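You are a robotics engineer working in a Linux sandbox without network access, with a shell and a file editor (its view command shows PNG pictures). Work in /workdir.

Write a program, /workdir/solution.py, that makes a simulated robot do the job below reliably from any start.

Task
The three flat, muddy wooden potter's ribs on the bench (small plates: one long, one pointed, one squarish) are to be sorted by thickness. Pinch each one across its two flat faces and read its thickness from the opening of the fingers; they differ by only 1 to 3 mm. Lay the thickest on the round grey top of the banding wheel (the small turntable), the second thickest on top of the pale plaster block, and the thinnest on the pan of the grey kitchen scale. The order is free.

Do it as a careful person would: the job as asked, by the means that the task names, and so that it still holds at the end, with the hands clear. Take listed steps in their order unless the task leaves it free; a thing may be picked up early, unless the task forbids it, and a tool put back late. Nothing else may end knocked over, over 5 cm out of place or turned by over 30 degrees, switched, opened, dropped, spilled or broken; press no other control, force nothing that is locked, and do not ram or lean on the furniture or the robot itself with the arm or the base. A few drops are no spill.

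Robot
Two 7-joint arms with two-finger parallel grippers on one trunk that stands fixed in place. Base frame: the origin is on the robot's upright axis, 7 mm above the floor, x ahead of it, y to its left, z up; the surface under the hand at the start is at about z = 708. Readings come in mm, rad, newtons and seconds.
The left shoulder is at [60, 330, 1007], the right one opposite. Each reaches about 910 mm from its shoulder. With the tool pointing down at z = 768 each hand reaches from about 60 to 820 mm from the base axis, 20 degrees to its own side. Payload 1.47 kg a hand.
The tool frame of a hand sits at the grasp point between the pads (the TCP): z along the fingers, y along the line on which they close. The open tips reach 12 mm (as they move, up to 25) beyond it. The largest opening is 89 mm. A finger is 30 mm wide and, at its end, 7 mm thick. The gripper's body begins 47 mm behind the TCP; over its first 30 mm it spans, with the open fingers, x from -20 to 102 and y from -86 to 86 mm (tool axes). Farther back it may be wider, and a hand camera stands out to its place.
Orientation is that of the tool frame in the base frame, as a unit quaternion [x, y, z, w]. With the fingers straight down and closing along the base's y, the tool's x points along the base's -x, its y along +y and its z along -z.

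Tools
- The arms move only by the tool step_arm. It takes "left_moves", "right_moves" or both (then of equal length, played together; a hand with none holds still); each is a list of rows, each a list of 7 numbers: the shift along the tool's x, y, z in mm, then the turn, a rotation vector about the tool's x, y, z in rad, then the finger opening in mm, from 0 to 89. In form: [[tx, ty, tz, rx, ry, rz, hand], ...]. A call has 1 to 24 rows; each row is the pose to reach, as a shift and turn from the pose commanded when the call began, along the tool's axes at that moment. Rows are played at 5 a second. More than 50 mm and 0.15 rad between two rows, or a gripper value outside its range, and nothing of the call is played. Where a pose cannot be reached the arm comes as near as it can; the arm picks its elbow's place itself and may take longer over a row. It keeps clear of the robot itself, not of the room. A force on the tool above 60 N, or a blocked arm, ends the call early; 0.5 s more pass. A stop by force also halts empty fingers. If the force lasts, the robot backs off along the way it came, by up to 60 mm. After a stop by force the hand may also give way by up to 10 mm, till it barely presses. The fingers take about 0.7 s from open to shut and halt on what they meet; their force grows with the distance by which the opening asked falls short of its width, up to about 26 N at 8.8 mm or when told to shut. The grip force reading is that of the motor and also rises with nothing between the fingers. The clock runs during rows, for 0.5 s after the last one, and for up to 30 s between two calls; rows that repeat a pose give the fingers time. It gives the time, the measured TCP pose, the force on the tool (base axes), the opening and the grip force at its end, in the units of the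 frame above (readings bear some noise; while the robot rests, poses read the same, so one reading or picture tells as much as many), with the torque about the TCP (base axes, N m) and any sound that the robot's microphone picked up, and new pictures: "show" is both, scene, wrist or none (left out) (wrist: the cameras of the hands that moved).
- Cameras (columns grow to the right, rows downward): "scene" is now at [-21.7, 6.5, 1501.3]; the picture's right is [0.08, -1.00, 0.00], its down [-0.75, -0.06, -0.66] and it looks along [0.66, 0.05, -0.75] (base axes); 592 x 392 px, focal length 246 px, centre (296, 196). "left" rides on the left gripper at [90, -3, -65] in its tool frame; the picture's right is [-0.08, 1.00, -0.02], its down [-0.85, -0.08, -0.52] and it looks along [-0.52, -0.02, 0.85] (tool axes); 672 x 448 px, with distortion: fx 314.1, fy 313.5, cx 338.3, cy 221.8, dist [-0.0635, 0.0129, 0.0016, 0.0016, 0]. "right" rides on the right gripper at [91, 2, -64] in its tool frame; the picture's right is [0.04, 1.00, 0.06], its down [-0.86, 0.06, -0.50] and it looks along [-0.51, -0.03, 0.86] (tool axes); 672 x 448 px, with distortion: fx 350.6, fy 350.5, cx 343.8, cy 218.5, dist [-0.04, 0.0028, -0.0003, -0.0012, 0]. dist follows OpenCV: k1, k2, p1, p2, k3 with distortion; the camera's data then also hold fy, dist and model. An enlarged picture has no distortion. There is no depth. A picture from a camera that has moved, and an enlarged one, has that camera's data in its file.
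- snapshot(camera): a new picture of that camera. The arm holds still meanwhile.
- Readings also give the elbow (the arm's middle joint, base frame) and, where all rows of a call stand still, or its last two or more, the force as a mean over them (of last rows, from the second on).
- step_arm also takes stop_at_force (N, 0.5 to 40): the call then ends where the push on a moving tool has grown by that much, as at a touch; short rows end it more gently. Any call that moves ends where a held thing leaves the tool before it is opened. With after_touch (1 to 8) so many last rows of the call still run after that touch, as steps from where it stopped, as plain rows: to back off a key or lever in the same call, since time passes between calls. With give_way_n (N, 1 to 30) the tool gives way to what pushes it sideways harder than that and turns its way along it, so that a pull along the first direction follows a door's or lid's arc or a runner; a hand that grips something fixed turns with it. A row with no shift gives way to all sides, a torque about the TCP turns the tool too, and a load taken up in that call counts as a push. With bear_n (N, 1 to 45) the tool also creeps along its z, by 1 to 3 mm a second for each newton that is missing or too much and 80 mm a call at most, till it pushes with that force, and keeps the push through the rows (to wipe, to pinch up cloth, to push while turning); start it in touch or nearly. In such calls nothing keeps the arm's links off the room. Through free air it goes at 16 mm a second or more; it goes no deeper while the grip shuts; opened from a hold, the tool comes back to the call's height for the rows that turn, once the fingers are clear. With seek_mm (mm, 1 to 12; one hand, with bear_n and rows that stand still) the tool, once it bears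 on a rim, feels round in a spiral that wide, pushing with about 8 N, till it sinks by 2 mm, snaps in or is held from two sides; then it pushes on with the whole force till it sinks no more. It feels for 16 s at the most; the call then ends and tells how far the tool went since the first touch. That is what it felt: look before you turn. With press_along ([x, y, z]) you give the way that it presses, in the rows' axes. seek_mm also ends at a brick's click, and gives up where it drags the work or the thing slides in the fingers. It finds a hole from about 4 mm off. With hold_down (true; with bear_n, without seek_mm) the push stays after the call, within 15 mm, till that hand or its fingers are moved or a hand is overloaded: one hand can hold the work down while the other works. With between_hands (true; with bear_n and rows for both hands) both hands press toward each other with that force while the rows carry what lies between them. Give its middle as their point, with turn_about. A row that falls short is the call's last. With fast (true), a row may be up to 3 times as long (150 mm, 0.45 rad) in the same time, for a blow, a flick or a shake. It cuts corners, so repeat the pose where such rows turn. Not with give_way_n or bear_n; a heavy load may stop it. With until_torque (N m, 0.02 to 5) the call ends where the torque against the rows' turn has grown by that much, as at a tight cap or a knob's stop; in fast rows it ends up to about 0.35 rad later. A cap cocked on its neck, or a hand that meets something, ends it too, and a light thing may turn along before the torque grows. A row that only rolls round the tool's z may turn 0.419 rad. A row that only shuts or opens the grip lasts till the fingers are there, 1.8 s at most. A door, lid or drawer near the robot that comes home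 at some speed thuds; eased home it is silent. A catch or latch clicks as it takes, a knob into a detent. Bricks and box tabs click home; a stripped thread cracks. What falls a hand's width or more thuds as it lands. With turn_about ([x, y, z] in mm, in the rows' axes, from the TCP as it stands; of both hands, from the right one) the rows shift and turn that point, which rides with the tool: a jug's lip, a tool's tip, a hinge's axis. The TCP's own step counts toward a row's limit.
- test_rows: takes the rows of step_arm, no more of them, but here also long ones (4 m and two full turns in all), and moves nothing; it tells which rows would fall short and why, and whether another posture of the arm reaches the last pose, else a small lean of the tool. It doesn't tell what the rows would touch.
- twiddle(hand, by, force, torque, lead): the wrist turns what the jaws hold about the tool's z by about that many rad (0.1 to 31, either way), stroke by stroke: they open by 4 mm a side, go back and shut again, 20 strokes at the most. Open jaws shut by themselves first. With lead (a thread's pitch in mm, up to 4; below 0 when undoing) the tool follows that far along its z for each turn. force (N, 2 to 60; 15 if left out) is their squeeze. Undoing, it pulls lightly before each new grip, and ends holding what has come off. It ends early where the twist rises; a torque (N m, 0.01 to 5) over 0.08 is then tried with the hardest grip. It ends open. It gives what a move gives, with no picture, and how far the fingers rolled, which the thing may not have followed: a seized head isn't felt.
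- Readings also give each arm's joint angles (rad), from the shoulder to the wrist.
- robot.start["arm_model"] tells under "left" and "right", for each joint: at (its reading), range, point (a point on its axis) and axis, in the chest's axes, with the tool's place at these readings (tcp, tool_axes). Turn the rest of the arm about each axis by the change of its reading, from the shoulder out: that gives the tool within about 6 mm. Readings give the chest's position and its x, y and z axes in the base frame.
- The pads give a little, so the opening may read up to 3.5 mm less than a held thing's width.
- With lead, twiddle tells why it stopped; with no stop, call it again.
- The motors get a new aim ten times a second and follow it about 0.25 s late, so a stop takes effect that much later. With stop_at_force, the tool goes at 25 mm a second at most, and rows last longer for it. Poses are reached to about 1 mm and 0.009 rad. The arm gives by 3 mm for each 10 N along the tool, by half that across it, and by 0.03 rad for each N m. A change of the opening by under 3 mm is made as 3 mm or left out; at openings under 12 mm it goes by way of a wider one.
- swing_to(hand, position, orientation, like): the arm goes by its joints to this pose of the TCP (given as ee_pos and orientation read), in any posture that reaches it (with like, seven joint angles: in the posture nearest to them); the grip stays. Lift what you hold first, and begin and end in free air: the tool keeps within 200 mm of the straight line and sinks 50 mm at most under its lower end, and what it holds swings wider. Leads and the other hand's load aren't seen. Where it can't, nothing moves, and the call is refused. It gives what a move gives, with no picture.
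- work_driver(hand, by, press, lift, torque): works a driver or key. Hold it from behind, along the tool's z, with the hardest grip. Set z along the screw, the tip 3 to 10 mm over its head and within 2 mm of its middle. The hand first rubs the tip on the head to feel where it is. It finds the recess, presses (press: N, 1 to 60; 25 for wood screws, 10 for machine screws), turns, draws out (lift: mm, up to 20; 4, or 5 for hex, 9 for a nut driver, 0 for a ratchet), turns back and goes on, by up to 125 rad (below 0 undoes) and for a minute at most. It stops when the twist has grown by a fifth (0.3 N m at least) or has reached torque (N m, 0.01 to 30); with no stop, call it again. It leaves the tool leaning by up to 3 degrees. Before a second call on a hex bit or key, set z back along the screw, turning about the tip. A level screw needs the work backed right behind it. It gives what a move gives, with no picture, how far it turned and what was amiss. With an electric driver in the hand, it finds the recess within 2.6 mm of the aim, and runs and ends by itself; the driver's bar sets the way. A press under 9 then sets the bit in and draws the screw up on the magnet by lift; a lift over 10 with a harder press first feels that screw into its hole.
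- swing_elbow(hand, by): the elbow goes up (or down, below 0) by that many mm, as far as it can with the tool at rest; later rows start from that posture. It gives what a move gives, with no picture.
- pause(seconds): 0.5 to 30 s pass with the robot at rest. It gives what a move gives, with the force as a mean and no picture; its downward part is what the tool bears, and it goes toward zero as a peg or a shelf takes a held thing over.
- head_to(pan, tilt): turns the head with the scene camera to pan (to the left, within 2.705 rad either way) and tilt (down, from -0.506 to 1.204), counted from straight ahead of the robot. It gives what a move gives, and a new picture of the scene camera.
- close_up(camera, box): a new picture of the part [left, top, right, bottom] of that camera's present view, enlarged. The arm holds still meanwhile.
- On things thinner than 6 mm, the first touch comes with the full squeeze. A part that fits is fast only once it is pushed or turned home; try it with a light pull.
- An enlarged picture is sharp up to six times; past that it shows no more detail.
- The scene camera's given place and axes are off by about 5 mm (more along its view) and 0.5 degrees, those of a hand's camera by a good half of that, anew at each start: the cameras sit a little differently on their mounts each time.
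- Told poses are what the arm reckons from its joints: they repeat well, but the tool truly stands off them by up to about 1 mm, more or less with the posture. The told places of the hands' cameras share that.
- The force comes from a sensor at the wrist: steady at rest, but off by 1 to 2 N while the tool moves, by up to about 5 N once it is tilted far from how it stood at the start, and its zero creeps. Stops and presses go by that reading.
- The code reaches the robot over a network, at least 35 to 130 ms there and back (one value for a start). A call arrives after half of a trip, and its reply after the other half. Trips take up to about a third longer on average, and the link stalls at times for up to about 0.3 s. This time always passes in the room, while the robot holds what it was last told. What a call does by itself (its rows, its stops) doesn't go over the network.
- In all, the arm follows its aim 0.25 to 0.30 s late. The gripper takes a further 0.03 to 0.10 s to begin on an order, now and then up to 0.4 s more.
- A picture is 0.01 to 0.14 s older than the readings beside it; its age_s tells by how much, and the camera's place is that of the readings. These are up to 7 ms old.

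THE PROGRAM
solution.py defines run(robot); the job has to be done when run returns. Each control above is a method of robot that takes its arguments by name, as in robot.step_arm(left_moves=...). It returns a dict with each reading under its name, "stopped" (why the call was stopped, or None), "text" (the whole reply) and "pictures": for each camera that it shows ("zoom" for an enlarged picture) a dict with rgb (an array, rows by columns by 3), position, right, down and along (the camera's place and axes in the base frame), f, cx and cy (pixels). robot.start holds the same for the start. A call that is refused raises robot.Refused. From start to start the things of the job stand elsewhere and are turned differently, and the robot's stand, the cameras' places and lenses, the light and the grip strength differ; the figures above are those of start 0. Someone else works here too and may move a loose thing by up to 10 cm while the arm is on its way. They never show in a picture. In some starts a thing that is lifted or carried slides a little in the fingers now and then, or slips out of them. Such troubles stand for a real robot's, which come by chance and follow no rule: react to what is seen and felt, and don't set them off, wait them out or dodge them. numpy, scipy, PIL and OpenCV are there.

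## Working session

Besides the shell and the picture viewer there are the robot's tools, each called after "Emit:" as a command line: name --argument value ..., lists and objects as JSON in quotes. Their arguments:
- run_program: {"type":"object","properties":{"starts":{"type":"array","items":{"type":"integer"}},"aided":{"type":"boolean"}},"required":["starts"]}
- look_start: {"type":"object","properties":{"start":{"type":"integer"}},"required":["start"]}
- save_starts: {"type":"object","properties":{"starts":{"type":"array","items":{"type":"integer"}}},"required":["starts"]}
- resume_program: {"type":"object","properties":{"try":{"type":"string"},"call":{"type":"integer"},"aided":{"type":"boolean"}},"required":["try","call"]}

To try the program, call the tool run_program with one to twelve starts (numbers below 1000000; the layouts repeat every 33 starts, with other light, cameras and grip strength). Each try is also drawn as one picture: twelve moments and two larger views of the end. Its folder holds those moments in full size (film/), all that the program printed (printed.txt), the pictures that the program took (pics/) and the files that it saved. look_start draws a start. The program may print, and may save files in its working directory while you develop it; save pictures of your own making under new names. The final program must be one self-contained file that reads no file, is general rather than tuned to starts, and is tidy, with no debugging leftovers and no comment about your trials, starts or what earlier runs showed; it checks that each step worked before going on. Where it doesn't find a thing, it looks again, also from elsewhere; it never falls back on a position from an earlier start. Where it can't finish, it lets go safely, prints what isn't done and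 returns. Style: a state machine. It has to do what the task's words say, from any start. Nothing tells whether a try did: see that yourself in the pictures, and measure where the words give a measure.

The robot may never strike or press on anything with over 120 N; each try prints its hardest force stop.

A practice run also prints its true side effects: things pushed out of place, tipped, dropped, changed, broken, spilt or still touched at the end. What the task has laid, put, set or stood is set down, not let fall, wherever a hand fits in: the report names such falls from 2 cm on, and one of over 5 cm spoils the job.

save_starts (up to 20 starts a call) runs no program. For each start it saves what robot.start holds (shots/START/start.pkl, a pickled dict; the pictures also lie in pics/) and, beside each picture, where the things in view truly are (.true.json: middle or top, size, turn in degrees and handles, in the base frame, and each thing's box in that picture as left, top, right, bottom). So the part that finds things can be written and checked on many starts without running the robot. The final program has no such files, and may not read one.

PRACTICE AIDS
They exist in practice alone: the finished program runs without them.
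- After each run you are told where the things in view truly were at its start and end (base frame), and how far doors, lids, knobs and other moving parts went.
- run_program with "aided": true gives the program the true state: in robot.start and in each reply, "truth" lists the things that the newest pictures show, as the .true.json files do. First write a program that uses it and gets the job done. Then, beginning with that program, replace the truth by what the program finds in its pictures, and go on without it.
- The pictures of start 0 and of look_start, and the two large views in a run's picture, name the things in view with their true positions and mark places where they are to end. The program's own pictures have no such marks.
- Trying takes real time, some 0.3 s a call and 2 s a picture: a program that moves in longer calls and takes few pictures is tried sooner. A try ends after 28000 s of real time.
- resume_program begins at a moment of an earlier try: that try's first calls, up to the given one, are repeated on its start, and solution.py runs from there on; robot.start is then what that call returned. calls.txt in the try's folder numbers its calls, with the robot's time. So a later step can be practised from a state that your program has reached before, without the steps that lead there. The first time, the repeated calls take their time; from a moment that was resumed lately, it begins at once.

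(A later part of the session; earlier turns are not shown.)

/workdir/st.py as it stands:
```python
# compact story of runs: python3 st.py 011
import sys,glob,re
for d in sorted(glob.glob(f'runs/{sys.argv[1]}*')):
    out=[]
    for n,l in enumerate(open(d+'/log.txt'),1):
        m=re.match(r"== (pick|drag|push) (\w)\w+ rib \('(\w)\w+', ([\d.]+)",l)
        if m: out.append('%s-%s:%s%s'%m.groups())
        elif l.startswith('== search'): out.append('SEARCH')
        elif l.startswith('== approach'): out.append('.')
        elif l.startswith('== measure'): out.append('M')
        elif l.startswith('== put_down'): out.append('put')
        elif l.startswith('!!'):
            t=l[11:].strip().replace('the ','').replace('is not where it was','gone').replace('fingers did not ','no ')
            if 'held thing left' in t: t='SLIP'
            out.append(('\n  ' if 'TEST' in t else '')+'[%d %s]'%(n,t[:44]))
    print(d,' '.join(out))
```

Emit:
run_program --starts '[23,24,25,26,27,28,31,32]' --aided true

```text
start 23: the program ran to its end; ended at 1726 s after 990 calls; force stops 0; side effects: none; picture: runs/019_start23/film.png
truly, at the start (base frame, mm): long wooden rib middle [378.0, 251.0, 728.0], turned -51.0 degrees; banding wheel top [717.0, 136.0, 805.0], turned -99.0 degrees; pointed wooden rib middle [361.0, 140.0, 727.0], turned 8.0 degrees; plaster block middle [404.0, -323.0, 741.0], turned -8.0 degrees; square wooden rib middle [316.0, 30.0, 727.0], turned 172.0 degrees; kitchen scale pan top [656.0, -97.0, 742.0], turned -85.0 degrees; calliper leg middle [512.0, 117.0, 733.0], turned to 0.0 degrees (shut 0.0, open 70.0); kitchen scale tare button middle [558.0, -161.0, 743.0], slid to -0.0 (shut 0.0, open 2.0); lid callipers middle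 [541.0, 84.0, 727.0], turned -117.0 degrees; middle-sized clay ball middle [608.0, 346.0, 755.0]; kitchen scale middle [638.0, -99.0, 733.0], turned -85.0 degrees; banding wheel top middle [717.0, 136.0, 797.0], turned to -0.0 degrees (shut 0.0, open 360.0); banding wheel middle [717.0, 136.0, 749.0], turned -99.0 degrees; small clay ball middle [726.0, 320.0, 752.0]; top bench drawer middle [441.0, 223.0, 584.0], slid to 0.0 (shut 0.0, open 360.0); red glaze brush middle [624.0, -398.0, 731.0], turned -10.0 degrees
truly, at the end (base frame, mm): long wooden rib middle [722.0, 132.0, 809.0], turned -37.0 degrees; banding wheel top [717.0, 136.0, 805.0], turned -99.0 degrees; pointed wooden rib middle [412.0, -321.0, 761.0], turned -22.0 degrees; plaster block middle [404.0, -323.0, 741.0], turned -8.0 degrees; square wooden rib middle [404.0, 216.0, 727.0], turned 171.0 degrees; kitchen scale pan top [656.0, -97.0, 742.0], turned -85.0 degrees; wet clay dab middle [533.0, 645.0, 737.0]; muddy round sponge middle [565.0, 574.0, 736.0]
truly, parts that move: calliper leg turns from 0 (shut) to 70 (open) degrees: 0 at the start, 0 to 0 on the way, 0 at the end; kitchen scale tare button slides from 0 (shut) to 2 (open) mm: -0 at the start, -0 to -0 on the way, -0 at the end; banding wheel top turns from 0 (shut) to 360 (open) degrees: -0 at the start, -0 to -0 on the way, 0 at the end; top bench drawer slides from 0 (shut) to 360 (open) mm: 0 at the start, 0 to 0 on the way, 0 at the end; left cupboard door turns from 0 (shut) to 100 (open) degrees: 0 at the start, 0 to 0 on the way, 0 at the end; middle bench drawer slides from 0 (shut) to 360 (open) mm: 0 at the start, 0 to 0 on the way, 0 at the end
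HAND_OVER: stopped in row 19 (left hand): the held thing left the tool; the commanded pose is now the measured one
HAND_OVER: stopped in row 10 (left hand): the held thing left the tool; the commanded pose is now the measured one
Across the pointed rib the fingers read 6.1 mm.
Across the squarish rib the fingers read 5.1 mm.
HAND_OVER: stopped in row 5 (left hand): the held thing left the tool; the commanded pose is now the measured one
Across the long rib the fingers read 8.0 mm.
PUT_DOWN: stopped in row 4 (left hand): the held thing left the tool; the commanded pose is now the measured one
DELIVER: stopped in row 3 (right hand): the held thing left the tool; the commanded pose is now the measured one
PICK: the fingers did not close on the squarish rib
PICK: the fingers did not get down beside the squarish rib
DELIVER: stopped in row 4 (left hand): the held thing left the tool; the commanded pose is now the measured one
PICK: stopped in row 3 (right hand): the held thing left the tool; the commanded pose is now the measured one
PICK: the fingers did not close on the squarish rib
PICK: the fingers did not close on the squarish rib
PICK: the fingers did not get down beside the squarish rib
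PICK: the fingers did not close on the squarish rib
PICK: the fingers did not close on the squarish rib
PICK: the fingers did not get down beside the squarish rib
PICK: the fingers did not close on the squarish rib
PICK: the fingers did not close on the squarish rib
PICK: the fingers did not get down beside the squarish rib
PICK: the fingers did not close on the squarish rib
PICK: the fingers did not close on the squarish rib
PICK: the fingers did not get down beside the squarish rib
PICK: the fingers did not close on the squarish rib
PICK: the fingers did not close on the squarish rib
PICK: the fingers did not get down beside the squarish rib
PICK: the fingers did not close on the squarish rib
PICK: the fingers did not close on the squarish rib
PICK: the fingers did not get down beside the squarish rib
PICK: the fingers did not close on the squarish rib
PLAN: what is left to do is out of sight or out of reach
PLAN: what is left to do is out of sight or out of reach
The long rib lies on the banding wheel.
The pointed rib lies on the plaster block.
Not done: the squarish rib is not on its place.

start 24: the program ran to its end; ended at 566 s after 349 calls; force stops 0; side effects: none; picture: runs/019_start24/film.png
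truly, at the start (base frame, mm): long wooden rib middle [399.0, 295.0, 713.0], turned 116.0 degrees; banding wheel top [746.0, 133.0, 790.0], turned -94.0 degrees; pointed wooden rib middle [370.0, 142.0, 712.0], turned 76.0 degrees; plaster block middle [361.0, -162.0, 726.0], turned 104.0 degrees; square wooden rib middle [324.0, -68.0, 712.0], turned 4.0 degrees; kitchen scale pan top [664.0, -77.0, 727.0], turned -78.0 degrees; kitchen scale tare button middle [574.0, -152.0, 728.0], slid to -0.0 (shut 0.0, open 2.0); kitchen scale middle [647.0, -80.0, 718.0], turned -78.0 degrees; calliper leg middle [528.0, 159.0, 718.0], turned to 0.0 degrees (shut 0.0, open 70.0); lid callipers middle [561.0, 129.0, 712.0], turned -111.0 degrees; red glaze brush middle [612.0, -392.0, 716.0], turned -14.0 degrees; middle-sized clay ball middle [640.0, 352.0, 740.0]; banding wheel top middle [746.0, 133.0, 782.0], turned to -0.0 degrees (shut 0.0, open 360.0)
truly, at the end (base frame, mm): long wooden rib middle [747.0, 136.0, 794.0], turned 142.0 degrees; banding wheel top [746.0, 133.0, 790.0], turned -95.0 degrees; pointed wooden rib middle [354.0, -163.0, 746.0], turned -87.0 degrees; plaster block middle [361.0, -162.0, 726.0], turned 104.0 degrees; square wooden rib middle [666.0, -78.0, 730.0], turned 43.0 degrees; kitchen scale pan top [664.0, -77.0, 727.0], turned -78.0 degrees; wet clay dab middle [582.0, 654.0, 722.0]; muddy round sponge middle [610.0, 582.0, 721.0]
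truly, parts that move: kitchen scale tare button slides from 0 (shut) to 2 (open) mm: -0 at the start, -0 to -0 on the way, -0 at the end; calliper leg turns from 0 (shut) to 70 (open) degrees: 0 at the start, 0 to 0 on the way, 0 at the end; banding wheel top turns from 0 (shut) to 360 (open) degrees: -0 at the start, -0.4 to -0 on the way, -0.3 at the end; top bench drawer slides from 0 (shut) to 360 (open) mm: 0 at the start, 0 to 0 on the way, 0 at the end; middle bench drawer slides from 0 (shut) to 360 (open) mm: 0 at the start, 0 to 0 on the way, 0 at the end; left cupboard door turns from 0 (shut) to 100 (open) degrees: 0 at the start, 0 to 0 on the way, 0 at the end
HAND_OVER: stopped in row 12 (left hand): the held thing left the tool; the commanded pose is now the measured one
PICK: stopped in row 3 (left hand): the held thing left the tool; the commanded pose is now the measured one
Across the long rib the fingers read 7.9 mm.
HAND_OVER: stopped in row 8 (left hand): the held thing left the tool; the commanded pose is now the measured one
HAND_OVER: stopped in row 1 (left hand): the held thing left the tool; the commanded pose is now the measured one
HAND_OVER: stopped in row 24 (left hand): the held thing left the tool; the commanded pose is now the measured one
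PICK: the pointed rib has left the fingers
Across the pointed rib the fingers read 6.0 mm.
Across the squarish rib the fingers read 5.3 mm.
The long rib lies on the banding wheel.
The pointed rib lies on the plaster block.
The squarish rib lies on the kitchen scale.

start 25: the program ran to its end; ended at 472 s after 282 calls; force stops 0; side effects: none; picture: runs/019_start25/film.png
truly, at the start (base frame, mm): long wooden rib middle [439.0, 111.0, 729.0], turned 169.0 degrees; banding wheel top [774.0, 149.0, 805.0], turned -93.0 degrees; pointed wooden rib middle [325.0, -5.0, 728.0], turned 112.0 degrees; plaster block middle [326.0, -350.0, 742.0], turned 173.0 degrees; square wooden rib middle [472.0, -97.0, 727.0], turned -85.0 degrees; kitchen scale pan top [675.0, -202.0, 743.0], turned -70.0 degrees; calliper leg middle [600.0, 115.0, 733.0], turned to 0.0 degrees (shut 0.0, open 70.0); kitchen scale tare button middle [596.0, -289.0, 744.0], slid to -0.0 (shut 0.0, open 2.0); lid callipers middle [639.0, 95.0, 727.0], turned -95.0 degrees; kitchen scale middle [658.0, -208.0, 734.0], turned -70.0 degrees; banding wheel top middle [774.0, 149.0, 797.0], turned to -0.0 degrees (shut 0.0, open 360.0); black slip brush middle [642.0, -442.0, 731.0], turned 3.0 degrees; middle-sized clay ball middle [669.0, 366.0, 756.0]; red glaze brush middle [688.0, -374.0, 731.0], turned 24.0 degrees
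truly, at the end (base frame, mm): long wooden rib middle [776.0, 153.0, 809.0], turned 145.0 degrees; banding wheel top [774.0, 149.0, 805.0], turned -92.0 degrees; pointed wooden rib middle [323.0, -355.0, 762.0], turned -19.0 degrees; plaster block middle [326.0, -350.0, 742.0], turned 173.0 degrees; square wooden rib middle [667.0, -202.0, 745.0], turned -150.0 degrees; kitchen scale pan top [675.0, -202.0, 743.0], turned -70.0 degrees; wet clay dab middle [606.0, 667.0, 737.0]
truly, parts that move: calliper leg turns from 0 (shut) to 70 (open) degrees: 0 at the start, 0 to 0 on the way, 0 at the end; kitchen scale tare button slides from 0 (shut) to 2 (open) mm: -0 at the start, -0 to -0 on the way, -0 at the end; banding wheel top turns from 0 (shut) to 360 (open) degrees: -0 at the start, -0 to 0.8 on the way, 0.8 at the end; top bench drawer slides from 0 (shut) to 360 (open) mm: 0 at the start, 0 to 0 on the way, 0 at the end; middle bench drawer slides from 0 (shut) to 360 (open) mm: -0 at the start, -0 to -0 on the way, -0 at the end; left cupboard door turns from 0 (shut) to 100 (open) degrees: 0 at the start, 0 to 0 on the way, 0 at the end; right cupboard door turns from 0 (shut) to 100 (open) degrees: 0 at the start, 0 to 0 on the way, 0 at the end
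Across the long rib the fingers read 7.9 mm.
PUT_DOWN: stopped in row 4 (left hand): the held thing left the tool; the commanded pose is now the measured one
Across the pointed rib the fingers read 6.0 mm.
HAND_OVER: stopped in row 8 (left hand): the held thing left the tool; the commanded pose is now the measured one
HAND_OVER: stopped in row 8 (left hand): the held thing left the tool; the commanded pose is now the measured one
Across the squarish rib the fingers read 5.3 mm.
The long rib lies on the banding wheel.
The pointed rib lies on the plaster block.
The squarish rib lies on the kitchen scale.

start 26: the program ran to its end; ended at 505 s after 309 calls; force stops 0; side effects: none; picture: runs/019_start26/film.png
truly, at the start (base frame, mm): long wooden rib middle [387.0, 239.0, 722.0], turned -11.0 degrees; banding wheel top [758.0, 262.0, 798.0], turned -84.0 degrees; pointed wooden rib middle [442.0, 119.0, 721.0], turned -15.0 degrees; plaster block middle [421.0, -327.0, 735.0], turned 19.0 degrees; square wooden rib middle [386.0, -108.0, 720.0], turned 42.0 degrees; kitchen scale pan top [718.0, -60.0, 736.0], turned -81.0 degrees; calliper leg middle [534.0, 172.0, 726.0], turned to 0.0 degrees (shut 0.0, open 70.0); lid callipers middle [575.0, 188.0, 720.0], turned -46.0 degrees; kitchen scale tare button middle [624.0, -130.0, 737.0], slid to -0.0 (shut 0.0, open 2.0)
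truly, at the end (base frame, mm): long wooden rib middle [764.0, 259.0, 802.0], turned -28.0 degrees; banding wheel top [758.0, 262.0, 798.0], turned -83.0 degrees; pointed wooden rib middle [421.0, -326.0, 755.0], turned -170.0 degrees; plaster block middle [421.0, -327.0, 735.0], turned 19.0 degrees; square wooden rib middle [712.0, -60.0, 738.0], turned -136.0 degrees; kitchen scale pan top [718.0, -60.0, 736.0], turned -81.0 degrees; wet clay dab middle [504.0, 754.0, 730.0]; muddy round sponge middle [544.0, 687.0, 729.0]; middle-sized clay ball middle [613.0, 466.0, 749.0]
truly, parts that move: calliper leg turns from 0 (shut) to 70 (open) degrees: 0 at the start, 0 to 0 on the way, 0 at the end; kitchen scale tare button slides from 0 (shut) to 2 (open) mm: -0 at the start, -0 to -0 on the way, -0 at the end; top bench drawer slides from 0 (shut) to 360 (open) mm: 0 at the start, 0 to 0 on the way, 0 at the end; left cupboard door turns from 0 (shut) to 100 (open) degrees: 0 at the start, 0 to 0 on the way, 0 at the end; banding wheel top turns from 0 (shut) to 360 (open) degrees: -0 at the start, -0 to 0.4 on the way, 0.4 at the end; middle bench drawer slides from 0 (shut) to 360 (open) mm: 0 at the start, 0 to 0 on the way, 0 at the end; right cupboard door turns from 0 (shut) to 100 (open) degrees: 0 at the start, 0 to 0 on the way, 0 at the end
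Across the long rib the fingers read 7.9 mm.
Across the pointed rib the fingers read 5.9 mm.
PICK: the squarish rib is not where it was
HAND_OVER: stopped in row 6 (left hand): the held thing left the tool; the commanded pose is now the measured one
HAND_OVER: stopped in row 6 (left hand): the held thing left the tool; the commanded pose is now the measured one
Across the squarish rib the fingers read 5.3 mm.
PUT_DOWN: the squarish rib did not touch down as it should
The long rib lies on the banding wheel.
The pointed rib lies on the plaster block.
The squarish rib lies on the kitchen scale.

start 27: the program ran to its end; ended at 392 s after 233 calls; force stops 0; side effects: none; picture: runs/019_start27/film.png
truly, at the start (base frame, mm): long wooden rib middle [490.0, 222.0, 716.0], turned 150.0 degrees; banding wheel top [788.0, 77.0, 792.0], turned -102.0 degrees; pointed wooden rib middle [363.0, 65.0, 715.0], turned -25.0 degrees; plaster block middle [391.0, -367.0, 729.0], turned 160.0 degrees; square wooden rib middle [346.0, -45.0, 714.0], turned -17.0 degrees; kitchen scale pan top [725.0, -120.0, 730.0], turned -79.0 degrees; calliper leg middle [586.0, 145.0, 720.0], turned to 0.0 degrees (shut 0.0, open 70.0); lid callipers middle [606.0, 106.0, 714.0], turned -131.0 degrees; middle-sized clay ball middle [695.0, 308.0, 743.0]; kitchen scale tare button middle [633.0, -194.0, 731.0], slid to -0.0 (shut 0.0, open 2.0); banding wheel top middle [788.0, 77.0, 784.0], turned to -0.0 degrees (shut 0.0, open 360.0); top bench drawer middle [523.0, 193.0, 571.0], slid to 0.0 (shut 0.0, open 360.0); banding wheel middle [788.0, 77.0, 737.0], turned -102.0 degrees
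truly, at the end (base frame, mm): long wooden rib middle [785.0, 82.0, 796.0], turned 139.0 degrees; banding wheel top [788.0, 77.0, 792.0], turned -101.0 degrees; pointed wooden rib middle [383.0, -373.0, 749.0], turned 151.0 degrees; plaster block middle [391.0, -367.0, 729.0], turned 160.0 degrees; square wooden rib middle [730.0, -120.0, 732.0], turned 38.0 degrees; kitchen scale pan top [725.0, -120.0, 730.0], turned -79.0 degrees
truly, parts that move: calliper leg turns from 0 (shut) to 70 (open) degrees: 0 at the start, 0 to 0 on the way, 0 at the end; kitchen scale tare button slides from 0 (shut) to 2 (open) mm: -0 at the start, -0 to -0 on the way, -0 at the end; banding wheel top turns from 0 (shut) to 360 (open) degrees: -0 at the start, -0 to 0.3 on the way, 0.3 at the end; top bench drawer slides from 0 (shut) to 360 (open) mm: 0 at the start, 0 to 0 on the way, 0 at the end; left cupboard door turns from 0 (shut) to 100 (open) degrees: 0 at the start, 0 to 0 on the way, 0 at the end; middle bench drawer slides from 0 (shut) to 360 (open) mm: -0 at the start, -0 to -0 on the way, -0 at the end
PICK: the long rib is not where it was
Across the long rib the fingers read 8.0 mm.
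Across the pointed rib the fingers read 6.0 mm.
Across the squarish rib the fingers read 5.2 mm.
The long rib lies on the banding wheel.
The pointed rib lies on the plaster block.
The squarish rib lies on the kitchen scale.

start 28: the program ran to its end; ended at 346 s after 212 calls; force stops 0; side effects: none; picture: runs/019_start28/film.png
truly, at the start (base frame, mm): long wooden rib middle [491.0, 280.0, 728.0], turned -179.0 degrees; banding wheel top [777.0, 223.0, 805.0], turned -73.0 degrees; pointed wooden rib middle [369.0, 254.0, 727.0], turned -92.0 degrees; plaster block middle [396.0, -162.0, 741.0], turned 111.0 degrees; square wooden rib middle [510.0, 188.0, 726.0], turned -170.0 degrees; kitchen scale pan top [730.0, -43.0, 742.0], turned -97.0 degrees; kitchen scale tare button middle [620.0, -85.0, 743.0], slid to -0.0 (shut 0.0, open 2.0); calliper leg middle [592.0, 224.0, 732.0], turned to 0.0 degrees (shut 0.0, open 70.0); kitchen scale middle [712.0, -41.0, 733.0], turned -97.0 degrees; middle-sized clay ball middle [648.0, 421.0, 755.0]; lid callipers middle [636.0, 225.0, 727.0], turned -66.0 degrees
truly, at the end (base frame, mm): long wooden rib middle [780.0, 228.0, 809.0], turned 150.0 degrees; banding wheel top [777.0, 223.0, 805.0], turned -74.0 degrees; pointed wooden rib middle [393.0, -163.0, 761.0], turned -78.0 degrees; plaster block middle [396.0, -162.0, 741.0], turned 111.0 degrees; square wooden rib middle [737.0, -45.0, 744.0], turned 42.0 degrees; kitchen scale pan top [730.0, -43.0, 742.0], turned -97.0 degrees; wet clay dab middle [551.0, 713.0, 737.0]; muddy round sponge middle [589.0, 646.0, 735.0]
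truly, parts that move: kitchen scale tare button slides from 0 (shut) to 2 (open) mm: -0 at the start, -0 to -0 on the way, -0 at the end; calliper leg turns from 0 (shut) to 70 (open) degrees: 0 at the start, 0 to 0 on the way, 0 at the end; top bench drawer slides from 0 (shut) to 360 (open) mm: 0 at the start, 0 to 0 on the way, 0 at the end; banding wheel top turns from 0 (shut) to 360 (open) degrees: -0 at the start, -0.2 to -0 on the way, -0.2 at the end; left cupboard door turns from 0 (shut) to 100 (open) degrees: 0 at the start, 0 to 0 on the way, 0 at the end; middle bench drawer slides from 0 (shut) to 360 (open) mm: -0 at the start, -0 to -0 on the way, -0 at the end
Across the long rib the fingers read 8.2 mm.
Across the pointed rib the fingers read 5.9 mm.
Across the squarish rib the fingers read 5.1 mm.
The long rib lies on the banding wheel.
The pointed rib lies on the plaster block.
The squarish rib lies on the kitchen scale.

start 31: the program ran to its end; ended at 857 s after 522 calls; force stops 0; side effects: none; picture: runs/019_start31/film.png
truly, at the start (base frame, mm): long wooden rib middle [493.0, 94.0, 716.0], turned -34.0 degrees; banding wheel top [765.0, 145.0, 793.0], turned -102.0 degrees; pointed wooden rib middle [340.0, 41.0, 715.0], turned -168.0 degrees; plaster block middle [437.0, -435.0, 729.0], turned -57.0 degrees; square wooden rib middle [356.0, -196.0, 715.0], turned 16.0 degrees; kitchen scale pan top [687.0, -223.0, 730.0], turned -83.0 degrees; kitchen scale tare button middle [590.0, -290.0, 731.0], slid to -0.0 (shut 0.0, open 2.0); kitchen scale middle [669.0, -225.0, 721.0], turned -83.0 degrees; red glaze brush middle [652.0, -402.0, 719.0], turned 1.0 degrees; calliper leg middle [576.0, 20.0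, 721.0], turned to 0.0 degrees (shut 0.0, open 70.0); black slip brush middle [677.0, -477.0, 719.0], turned 17.0 degrees; lid callipers middle [606.0, -12.0, 715.0], turned -114.0 degrees
truly, at the end (base frame, mm): long wooden rib middle [765.0, 147.0, 797.0], turned 143.0 degrees; banding wheel top [765.0, 145.0, 793.0], turned -102.0 degrees; pointed wooden rib middle [436.0, -442.0, 749.0], turned -68.0 degrees; plaster block middle [437.0, -435.0, 729.0], turned -57.0 degrees; square wooden rib middle [688.0, -224.0, 733.0], turned 26.0 degrees; kitchen scale pan top [687.0, -223.0, 730.0], turned -83.0 degrees; wet clay dab middle [559.0, 656.0, 725.0]; muddy round sponge middle [592.0, 586.0, 724.0]
truly, parts that move: kitchen scale tare button slides from 0 (shut) to 2 (open) mm: -0 at the start, -0 to -0 on the way, -0 at the end; calliper leg turns from 0 (shut) to 70 (open) degrees: 0 at the start, 0 to 0 on the way, 0 at the end; banding wheel top turns from 0 (shut) to 360 (open) degrees: -0 at the start, -0 to 0.1 on the way, -0 at the end; top bench drawer slides from 0 (shut) to 360 (open) mm: 0 at the start, 0 to 0 on the way, 0 at the end; left cupboard door turns from 0 (shut) to 100 (open) degrees: 0 at the start, 0 to 0 on the way, 0 at the end; middle bench drawer slides from 0 (shut) to 360 (open) mm: -0 at the start, -0 to -0 on the way, -0 at the end; right cupboard door turns from 0 (shut) to 100 (open) degrees: 0 at the start, 0 to 0 on the way, 0 at the end
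PICK: the long rib is not where it was
PICK: stopped in row 3 (left hand): the held thing left the tool; the commanded pose is now the measured one
HAND_OVER: stopped in row 4 (left hand): the held thing left the tool; the commanded pose is now the measured one
HAND_OVER: stopped in row 3 (left hand): the held thing left the tool; the commanded pose is now the measured one
Across the pointed rib the fingers read 6.0 mm.
Across the squarish rib the fingers read 5.1 mm.
PUT_DOWN: stopped in row 11 (left hand): the held thing left the tool; the commanded pose is now the measured one
Across the long rib the fingers read 8.1 mm.
DELIVER: stopped in row 4 (left hand): the held thing left the tool; the commanded pose is now the measured one
PICK: stopped in row 3 (left hand): the held thing left the tool; the commanded pose is now the measured one
Across the long rib the fingers read 8.1 mm.
DELIVER: stopped in row 4 (left hand): the held thing left the tool; the commanded pose is now the measured one
DELIVER: stopped in row 4 (left hand): the held thing left the tool; the commanded pose is now the measured one
The long rib lies on the banding wheel.
The pointed rib lies on the plaster block.
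The squarish rib lies on the kitchen scale.

start 32: the program ran to its end; ended at 543 s after 335 calls; force stops 0; side effects: none; picture: runs/019_start32/film.png
truly, at the start (base frame, mm): long wooden rib middle [534.0, 152.0, 728.0], turned -31.0 degrees; banding wheel top [786.0, 138.0, 804.0], turned -79.0 degrees; pointed wooden rib middle [365.0, 144.0, 727.0], turned -79.0 degrees; plaster block middle [425.0, -353.0, 741.0], turned -123.0 degrees; square wooden rib middle [362.0, -48.0, 726.0], turned 171.0 degrees; kitchen scale pan top [703.0, -176.0, 742.0], turned -91.0 degrees; kitchen scale tare button middle [598.0, -229.0, 743.0], slid to -0.0 (shut 0.0, open 2.0); calliper leg middle [570.0, 65.0, 732.0], turned to 0.0 degrees (shut 0.0, open 70.0); red glaze brush middle [664.0, -384.0, 730.0], turned -13.0 degrees; lid callipers middle [599.0, 32.0, 726.0], turned -116.0 degrees; black slip brush middle [651.0, -447.0, 730.0], turned 3.0 degrees; kitchen scale middle [685.0, -175.0, 733.0], turned -91.0 degrees; banding wheel top middle [786.0, 138.0, 796.0], turned to -0.0 degrees (shut 0.0, open 360.0); middle-sized clay ball middle [685.0, 360.0, 755.0]; blue jar lid middle [903.0, -363.0, 823.0], turned -88.0 degrees; green slip bowl middle [699.0, -603.0, 752.0], turned -93.0 degrees
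truly, at the end (base frame, mm): long wooden rib middle [787.0, 134.0, 808.0], turned -37.0 degrees; banding wheel top [786.0, 138.0, 804.0], turned -79.0 degrees; pointed wooden rib middle [428.0, -355.0, 761.0], turned 47.0 degrees; plaster block middle [425.0, -353.0, 741.0], turned -123.0 degrees; square wooden rib middle [696.0, -174.0, 744.0], turned -145.0 degrees; kitchen scale pan top [703.0, -176.0, 742.0], turned -91.0 degrees
truly, parts that move: kitchen scale tare button slides from 0 (shut) to 2 (open) mm: -0 at the start, -0 to -0 on the way, -0 at the end; calliper leg turns from 0 (shut) to 70 (open) degrees: 0 at the start, 0 to 0 on the way, 0 at the end; banding wheel top turns from 0 (shut) to 360 (open) degrees: -0 at the start, -0.3 to -0 on the way, -0.3 at the end; top bench drawer slides from 0 (shut) to 360 (open) mm: 0 at the start, 0 to 0 on the way, 0 at the end; middle bench drawer slides from 0 (shut) to 360 (open) mm: 0 at the start, 0 to 0 on the way, 0 at the end; left cupboard door turns from 0 (shut) to 100 (open) degrees: 0 at the start, 0 to 0 on the way, 0 at the end
Across the long rib the fingers read 8.0 mm.
PICK: the pointed rib is not where it was
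Across the pointed rib the fingers read 6.1 mm.
PUT_DOWN: stopped in row 2 (left hand): the held thing left the tool; the commanded pose is now the measured one
PICK: stopped in row 3 (left hand): the held thing left the tool; the commanded pose is now the measured one
Across the squarish rib the fingers read 5.1 mm.
DELIVER: stopped in row 3 (right hand): the held thing left the tool; the commanded pose is now the measured one
DELIVER: stopped in row 8 (right hand): the held thing left the tool; the commanded pose is now the measured one
PICK: the pointed rib has left the fingers
The long rib lies on the banding wheel.
The pointed rib lies on the plaster block.
The squarish rib lies on the kitchen scale.
```

```bash
cd /workdir; python3 st.py 019
```

```text
runs/019_start23 . . pick-l:l0.0 [53 SLIP] . . pick-l:l0.0 [100 SLIP] . . . pick-p:l0.0 M put . . pick-s:l0.0 M put . pick-l:l0.0 [285 SLIP] . . pick-l:l0.0 M put [362 SLIP] . . pick-p:r0.0 [415 SLIP] . . pick-s:r0.0 [465 no close on squarish rib] . pick-s:r0.0 [502 no get down beside squarish rib] . . . pick-l:l0.0 [566 SLIP] . . pick-p:r0.0 [612 SLIP] . . pick-p:r0.0 . . pick-s:r0.0 [720 no close on squarish rib] . . push-s:l0.0 . . . pick-l:l0.0 . pick-s:r0.0 [880 no close on squarish rib] . . . pick-s:r0.0 [933 no get down beside squarish rib] . . pick-s:r0.0 [984 no close on squarish rib] . . push-s:l0.0 . pick-s:r0.0 [1083 no close on squarish rib] . pick-s:r0.0 [1126 no get down beside squarish rib] . . pick-s:r0.0 [1179 no close on squarish rib] . . push-s:l0.0 . . pick-s:r0.0 [1285 no close on squarish rib] . . pick-s:r0.0 [1334 no get down beside squarish rib] . pick-s:r0.0 [1380 no close on squarish rib] . . push-s:l0.0 . . pick-s:r0.0 [1485 no close on squarish rib] . . pick-s:r0.0 [1533 no get down beside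 squarish rib] . pick-s:r0.0 [1579 no close on squarish rib] . . push-s:l0.0 . pick-s:r0.0 [1680 no close on squarish rib] . pick-s:r0.0 [1723 no get down beside squarish rib] . . pick-s:r0.0 [1774 no close on squarish rib] . . push-s:l0.0 . pick-s:r0.0 [1875 no close on squarish rib] . pick-s:r0.0 [1918 no get down beside squarish rib] . . pick-s:r0.0 [1969 no close on squarish rib] . . push-s:l0.0 [2049 what is left to do is out of sight or out of] [2070 what is left to do is out of sight or out of]
runs/019_start24 . pick-l:l0.0 [51 SLIP] . pick-l:l0.0 [88 SLIP] . pick-l:l0.0 M put . pick-p:l0.0 [197 SLIP] . pick-p:l0.0 [242 SLIP] . pick-p:l0.0 [286 SLIP] . pick-p:l0.0 [324 pointed rib has left fingers] . pick-p:l0.0 M put . pick-s:l0.0 M put . pick-l:l0.1 . pick-s:r0.0 . pick-p:r0.0
runs/019_start25 . . pick-l:l0.0 M put [86 SLIP] . . pick-p:l0.0 M put . . pick-s:l0.0 [211 SLIP] . . pick-s:l0.0 [266 SLIP] . . pick-s:l0.0 M put . . pick-l:l0.2 . . pick-p:r0.0 . pick-s:r0.0
runs/019_start26 . . pick-l:l0.0 M put . . pick-p:l0.0 M put . . pick-s:l0.0 [178 squarish rib gone] . . pick-s:l0.0 [225 SLIP] . . pick-s:l0.0 [276 SLIP] . . pick-s:l0.0 M put [360 squarish rib did not touch down as it should] . . pick-l:l0.1 . . . pick-p:r0.0 . . . pick-s:r0.0
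runs/019_start27 . . pick-l:l0.0 [43 long rib gone] . . pick-l:l0.0 M put . . pick-p:l0.0 M put . pick-s:l0.0 M put . pick-l:l0.2 . pick-p:r0.0 . pick-s:r0.0
runs/019_start28 . . pick-l:l0.0 M put . pick-p:l0.0 M put . pick-s:l0.0 M put . pick-l:l0.1 . pick-p:r0.0 . pick-s:r0.1
runs/019_start31 SEARCH . pick-l:l0.0 [60 long rib gone] SEARCH . . pick-l:l0.0 [114 SLIP] SEARCH . . pick-l:l0.0 [180 SLIP] SEARCH . pick-p:l0.0 [237 SLIP] SEARCH . pick-p:l0.0 M put . pick-s:l0.0 M put [385 SLIP] . . pick-l:l0.0 M put . . pick-p:r0.0 . pick-s:r0.0 . pick-l:l0.1 [609 SLIP] . pick-l:l0.0 [647 SLIP] . pick-l:l0.0 M put . pick-l:l0.1 [771 SLIP] . pick-l:l0.1 [824 SLIP] . pick-l:l0.1
runs/019_start32 . . pick-l:l0.0 M put . . pick-p:l0.0 [103 pointed rib gone] . pick-p:l0.0 M put [174 SLIP] . pick-s:l0.0 [207 SLIP] . pick-s:l0.0 M put . . pick-l:l0.2 . pick-p:r0.0 [373 SLIP] . . . pick-s:r0.0 . pick-p:r0.0 [486 SLIP] . pick-p:r0.0 [534 pointed rib has left fingers] . pick-p:r0.0
```

```bash
cd /workdir; ls; wc -l dev/*.py
```

```text
__pycache__
a.png
b.png
build.sh
dev
lg.sh
ln.sh
pics
runs
shots
solution.py
st.py
start0
    60 dev/base.py
   769 dev/ctl.py
   720 dev/ctl_v1.py
   634 dev/ctl_v2.py
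    50 dev/dbg.py
   290 dev/mov.py
    35 dev/rv.py
     7 dev/show.py
    30 dev/stress.py
    14 dev/t1.py
    14 dev/t10.py
    10 dev/t2.py
    26 dev/t3.py
    21 dev/t4.py
     7 dev/t5.py
     7 dev/t6.py
     9 dev/t7.py
    14 dev/t8.py
    43 dev/t9.py
    11 dev/tab.py
     8 dev/turn.py
   337 dev/vis.py
  3116 total
```

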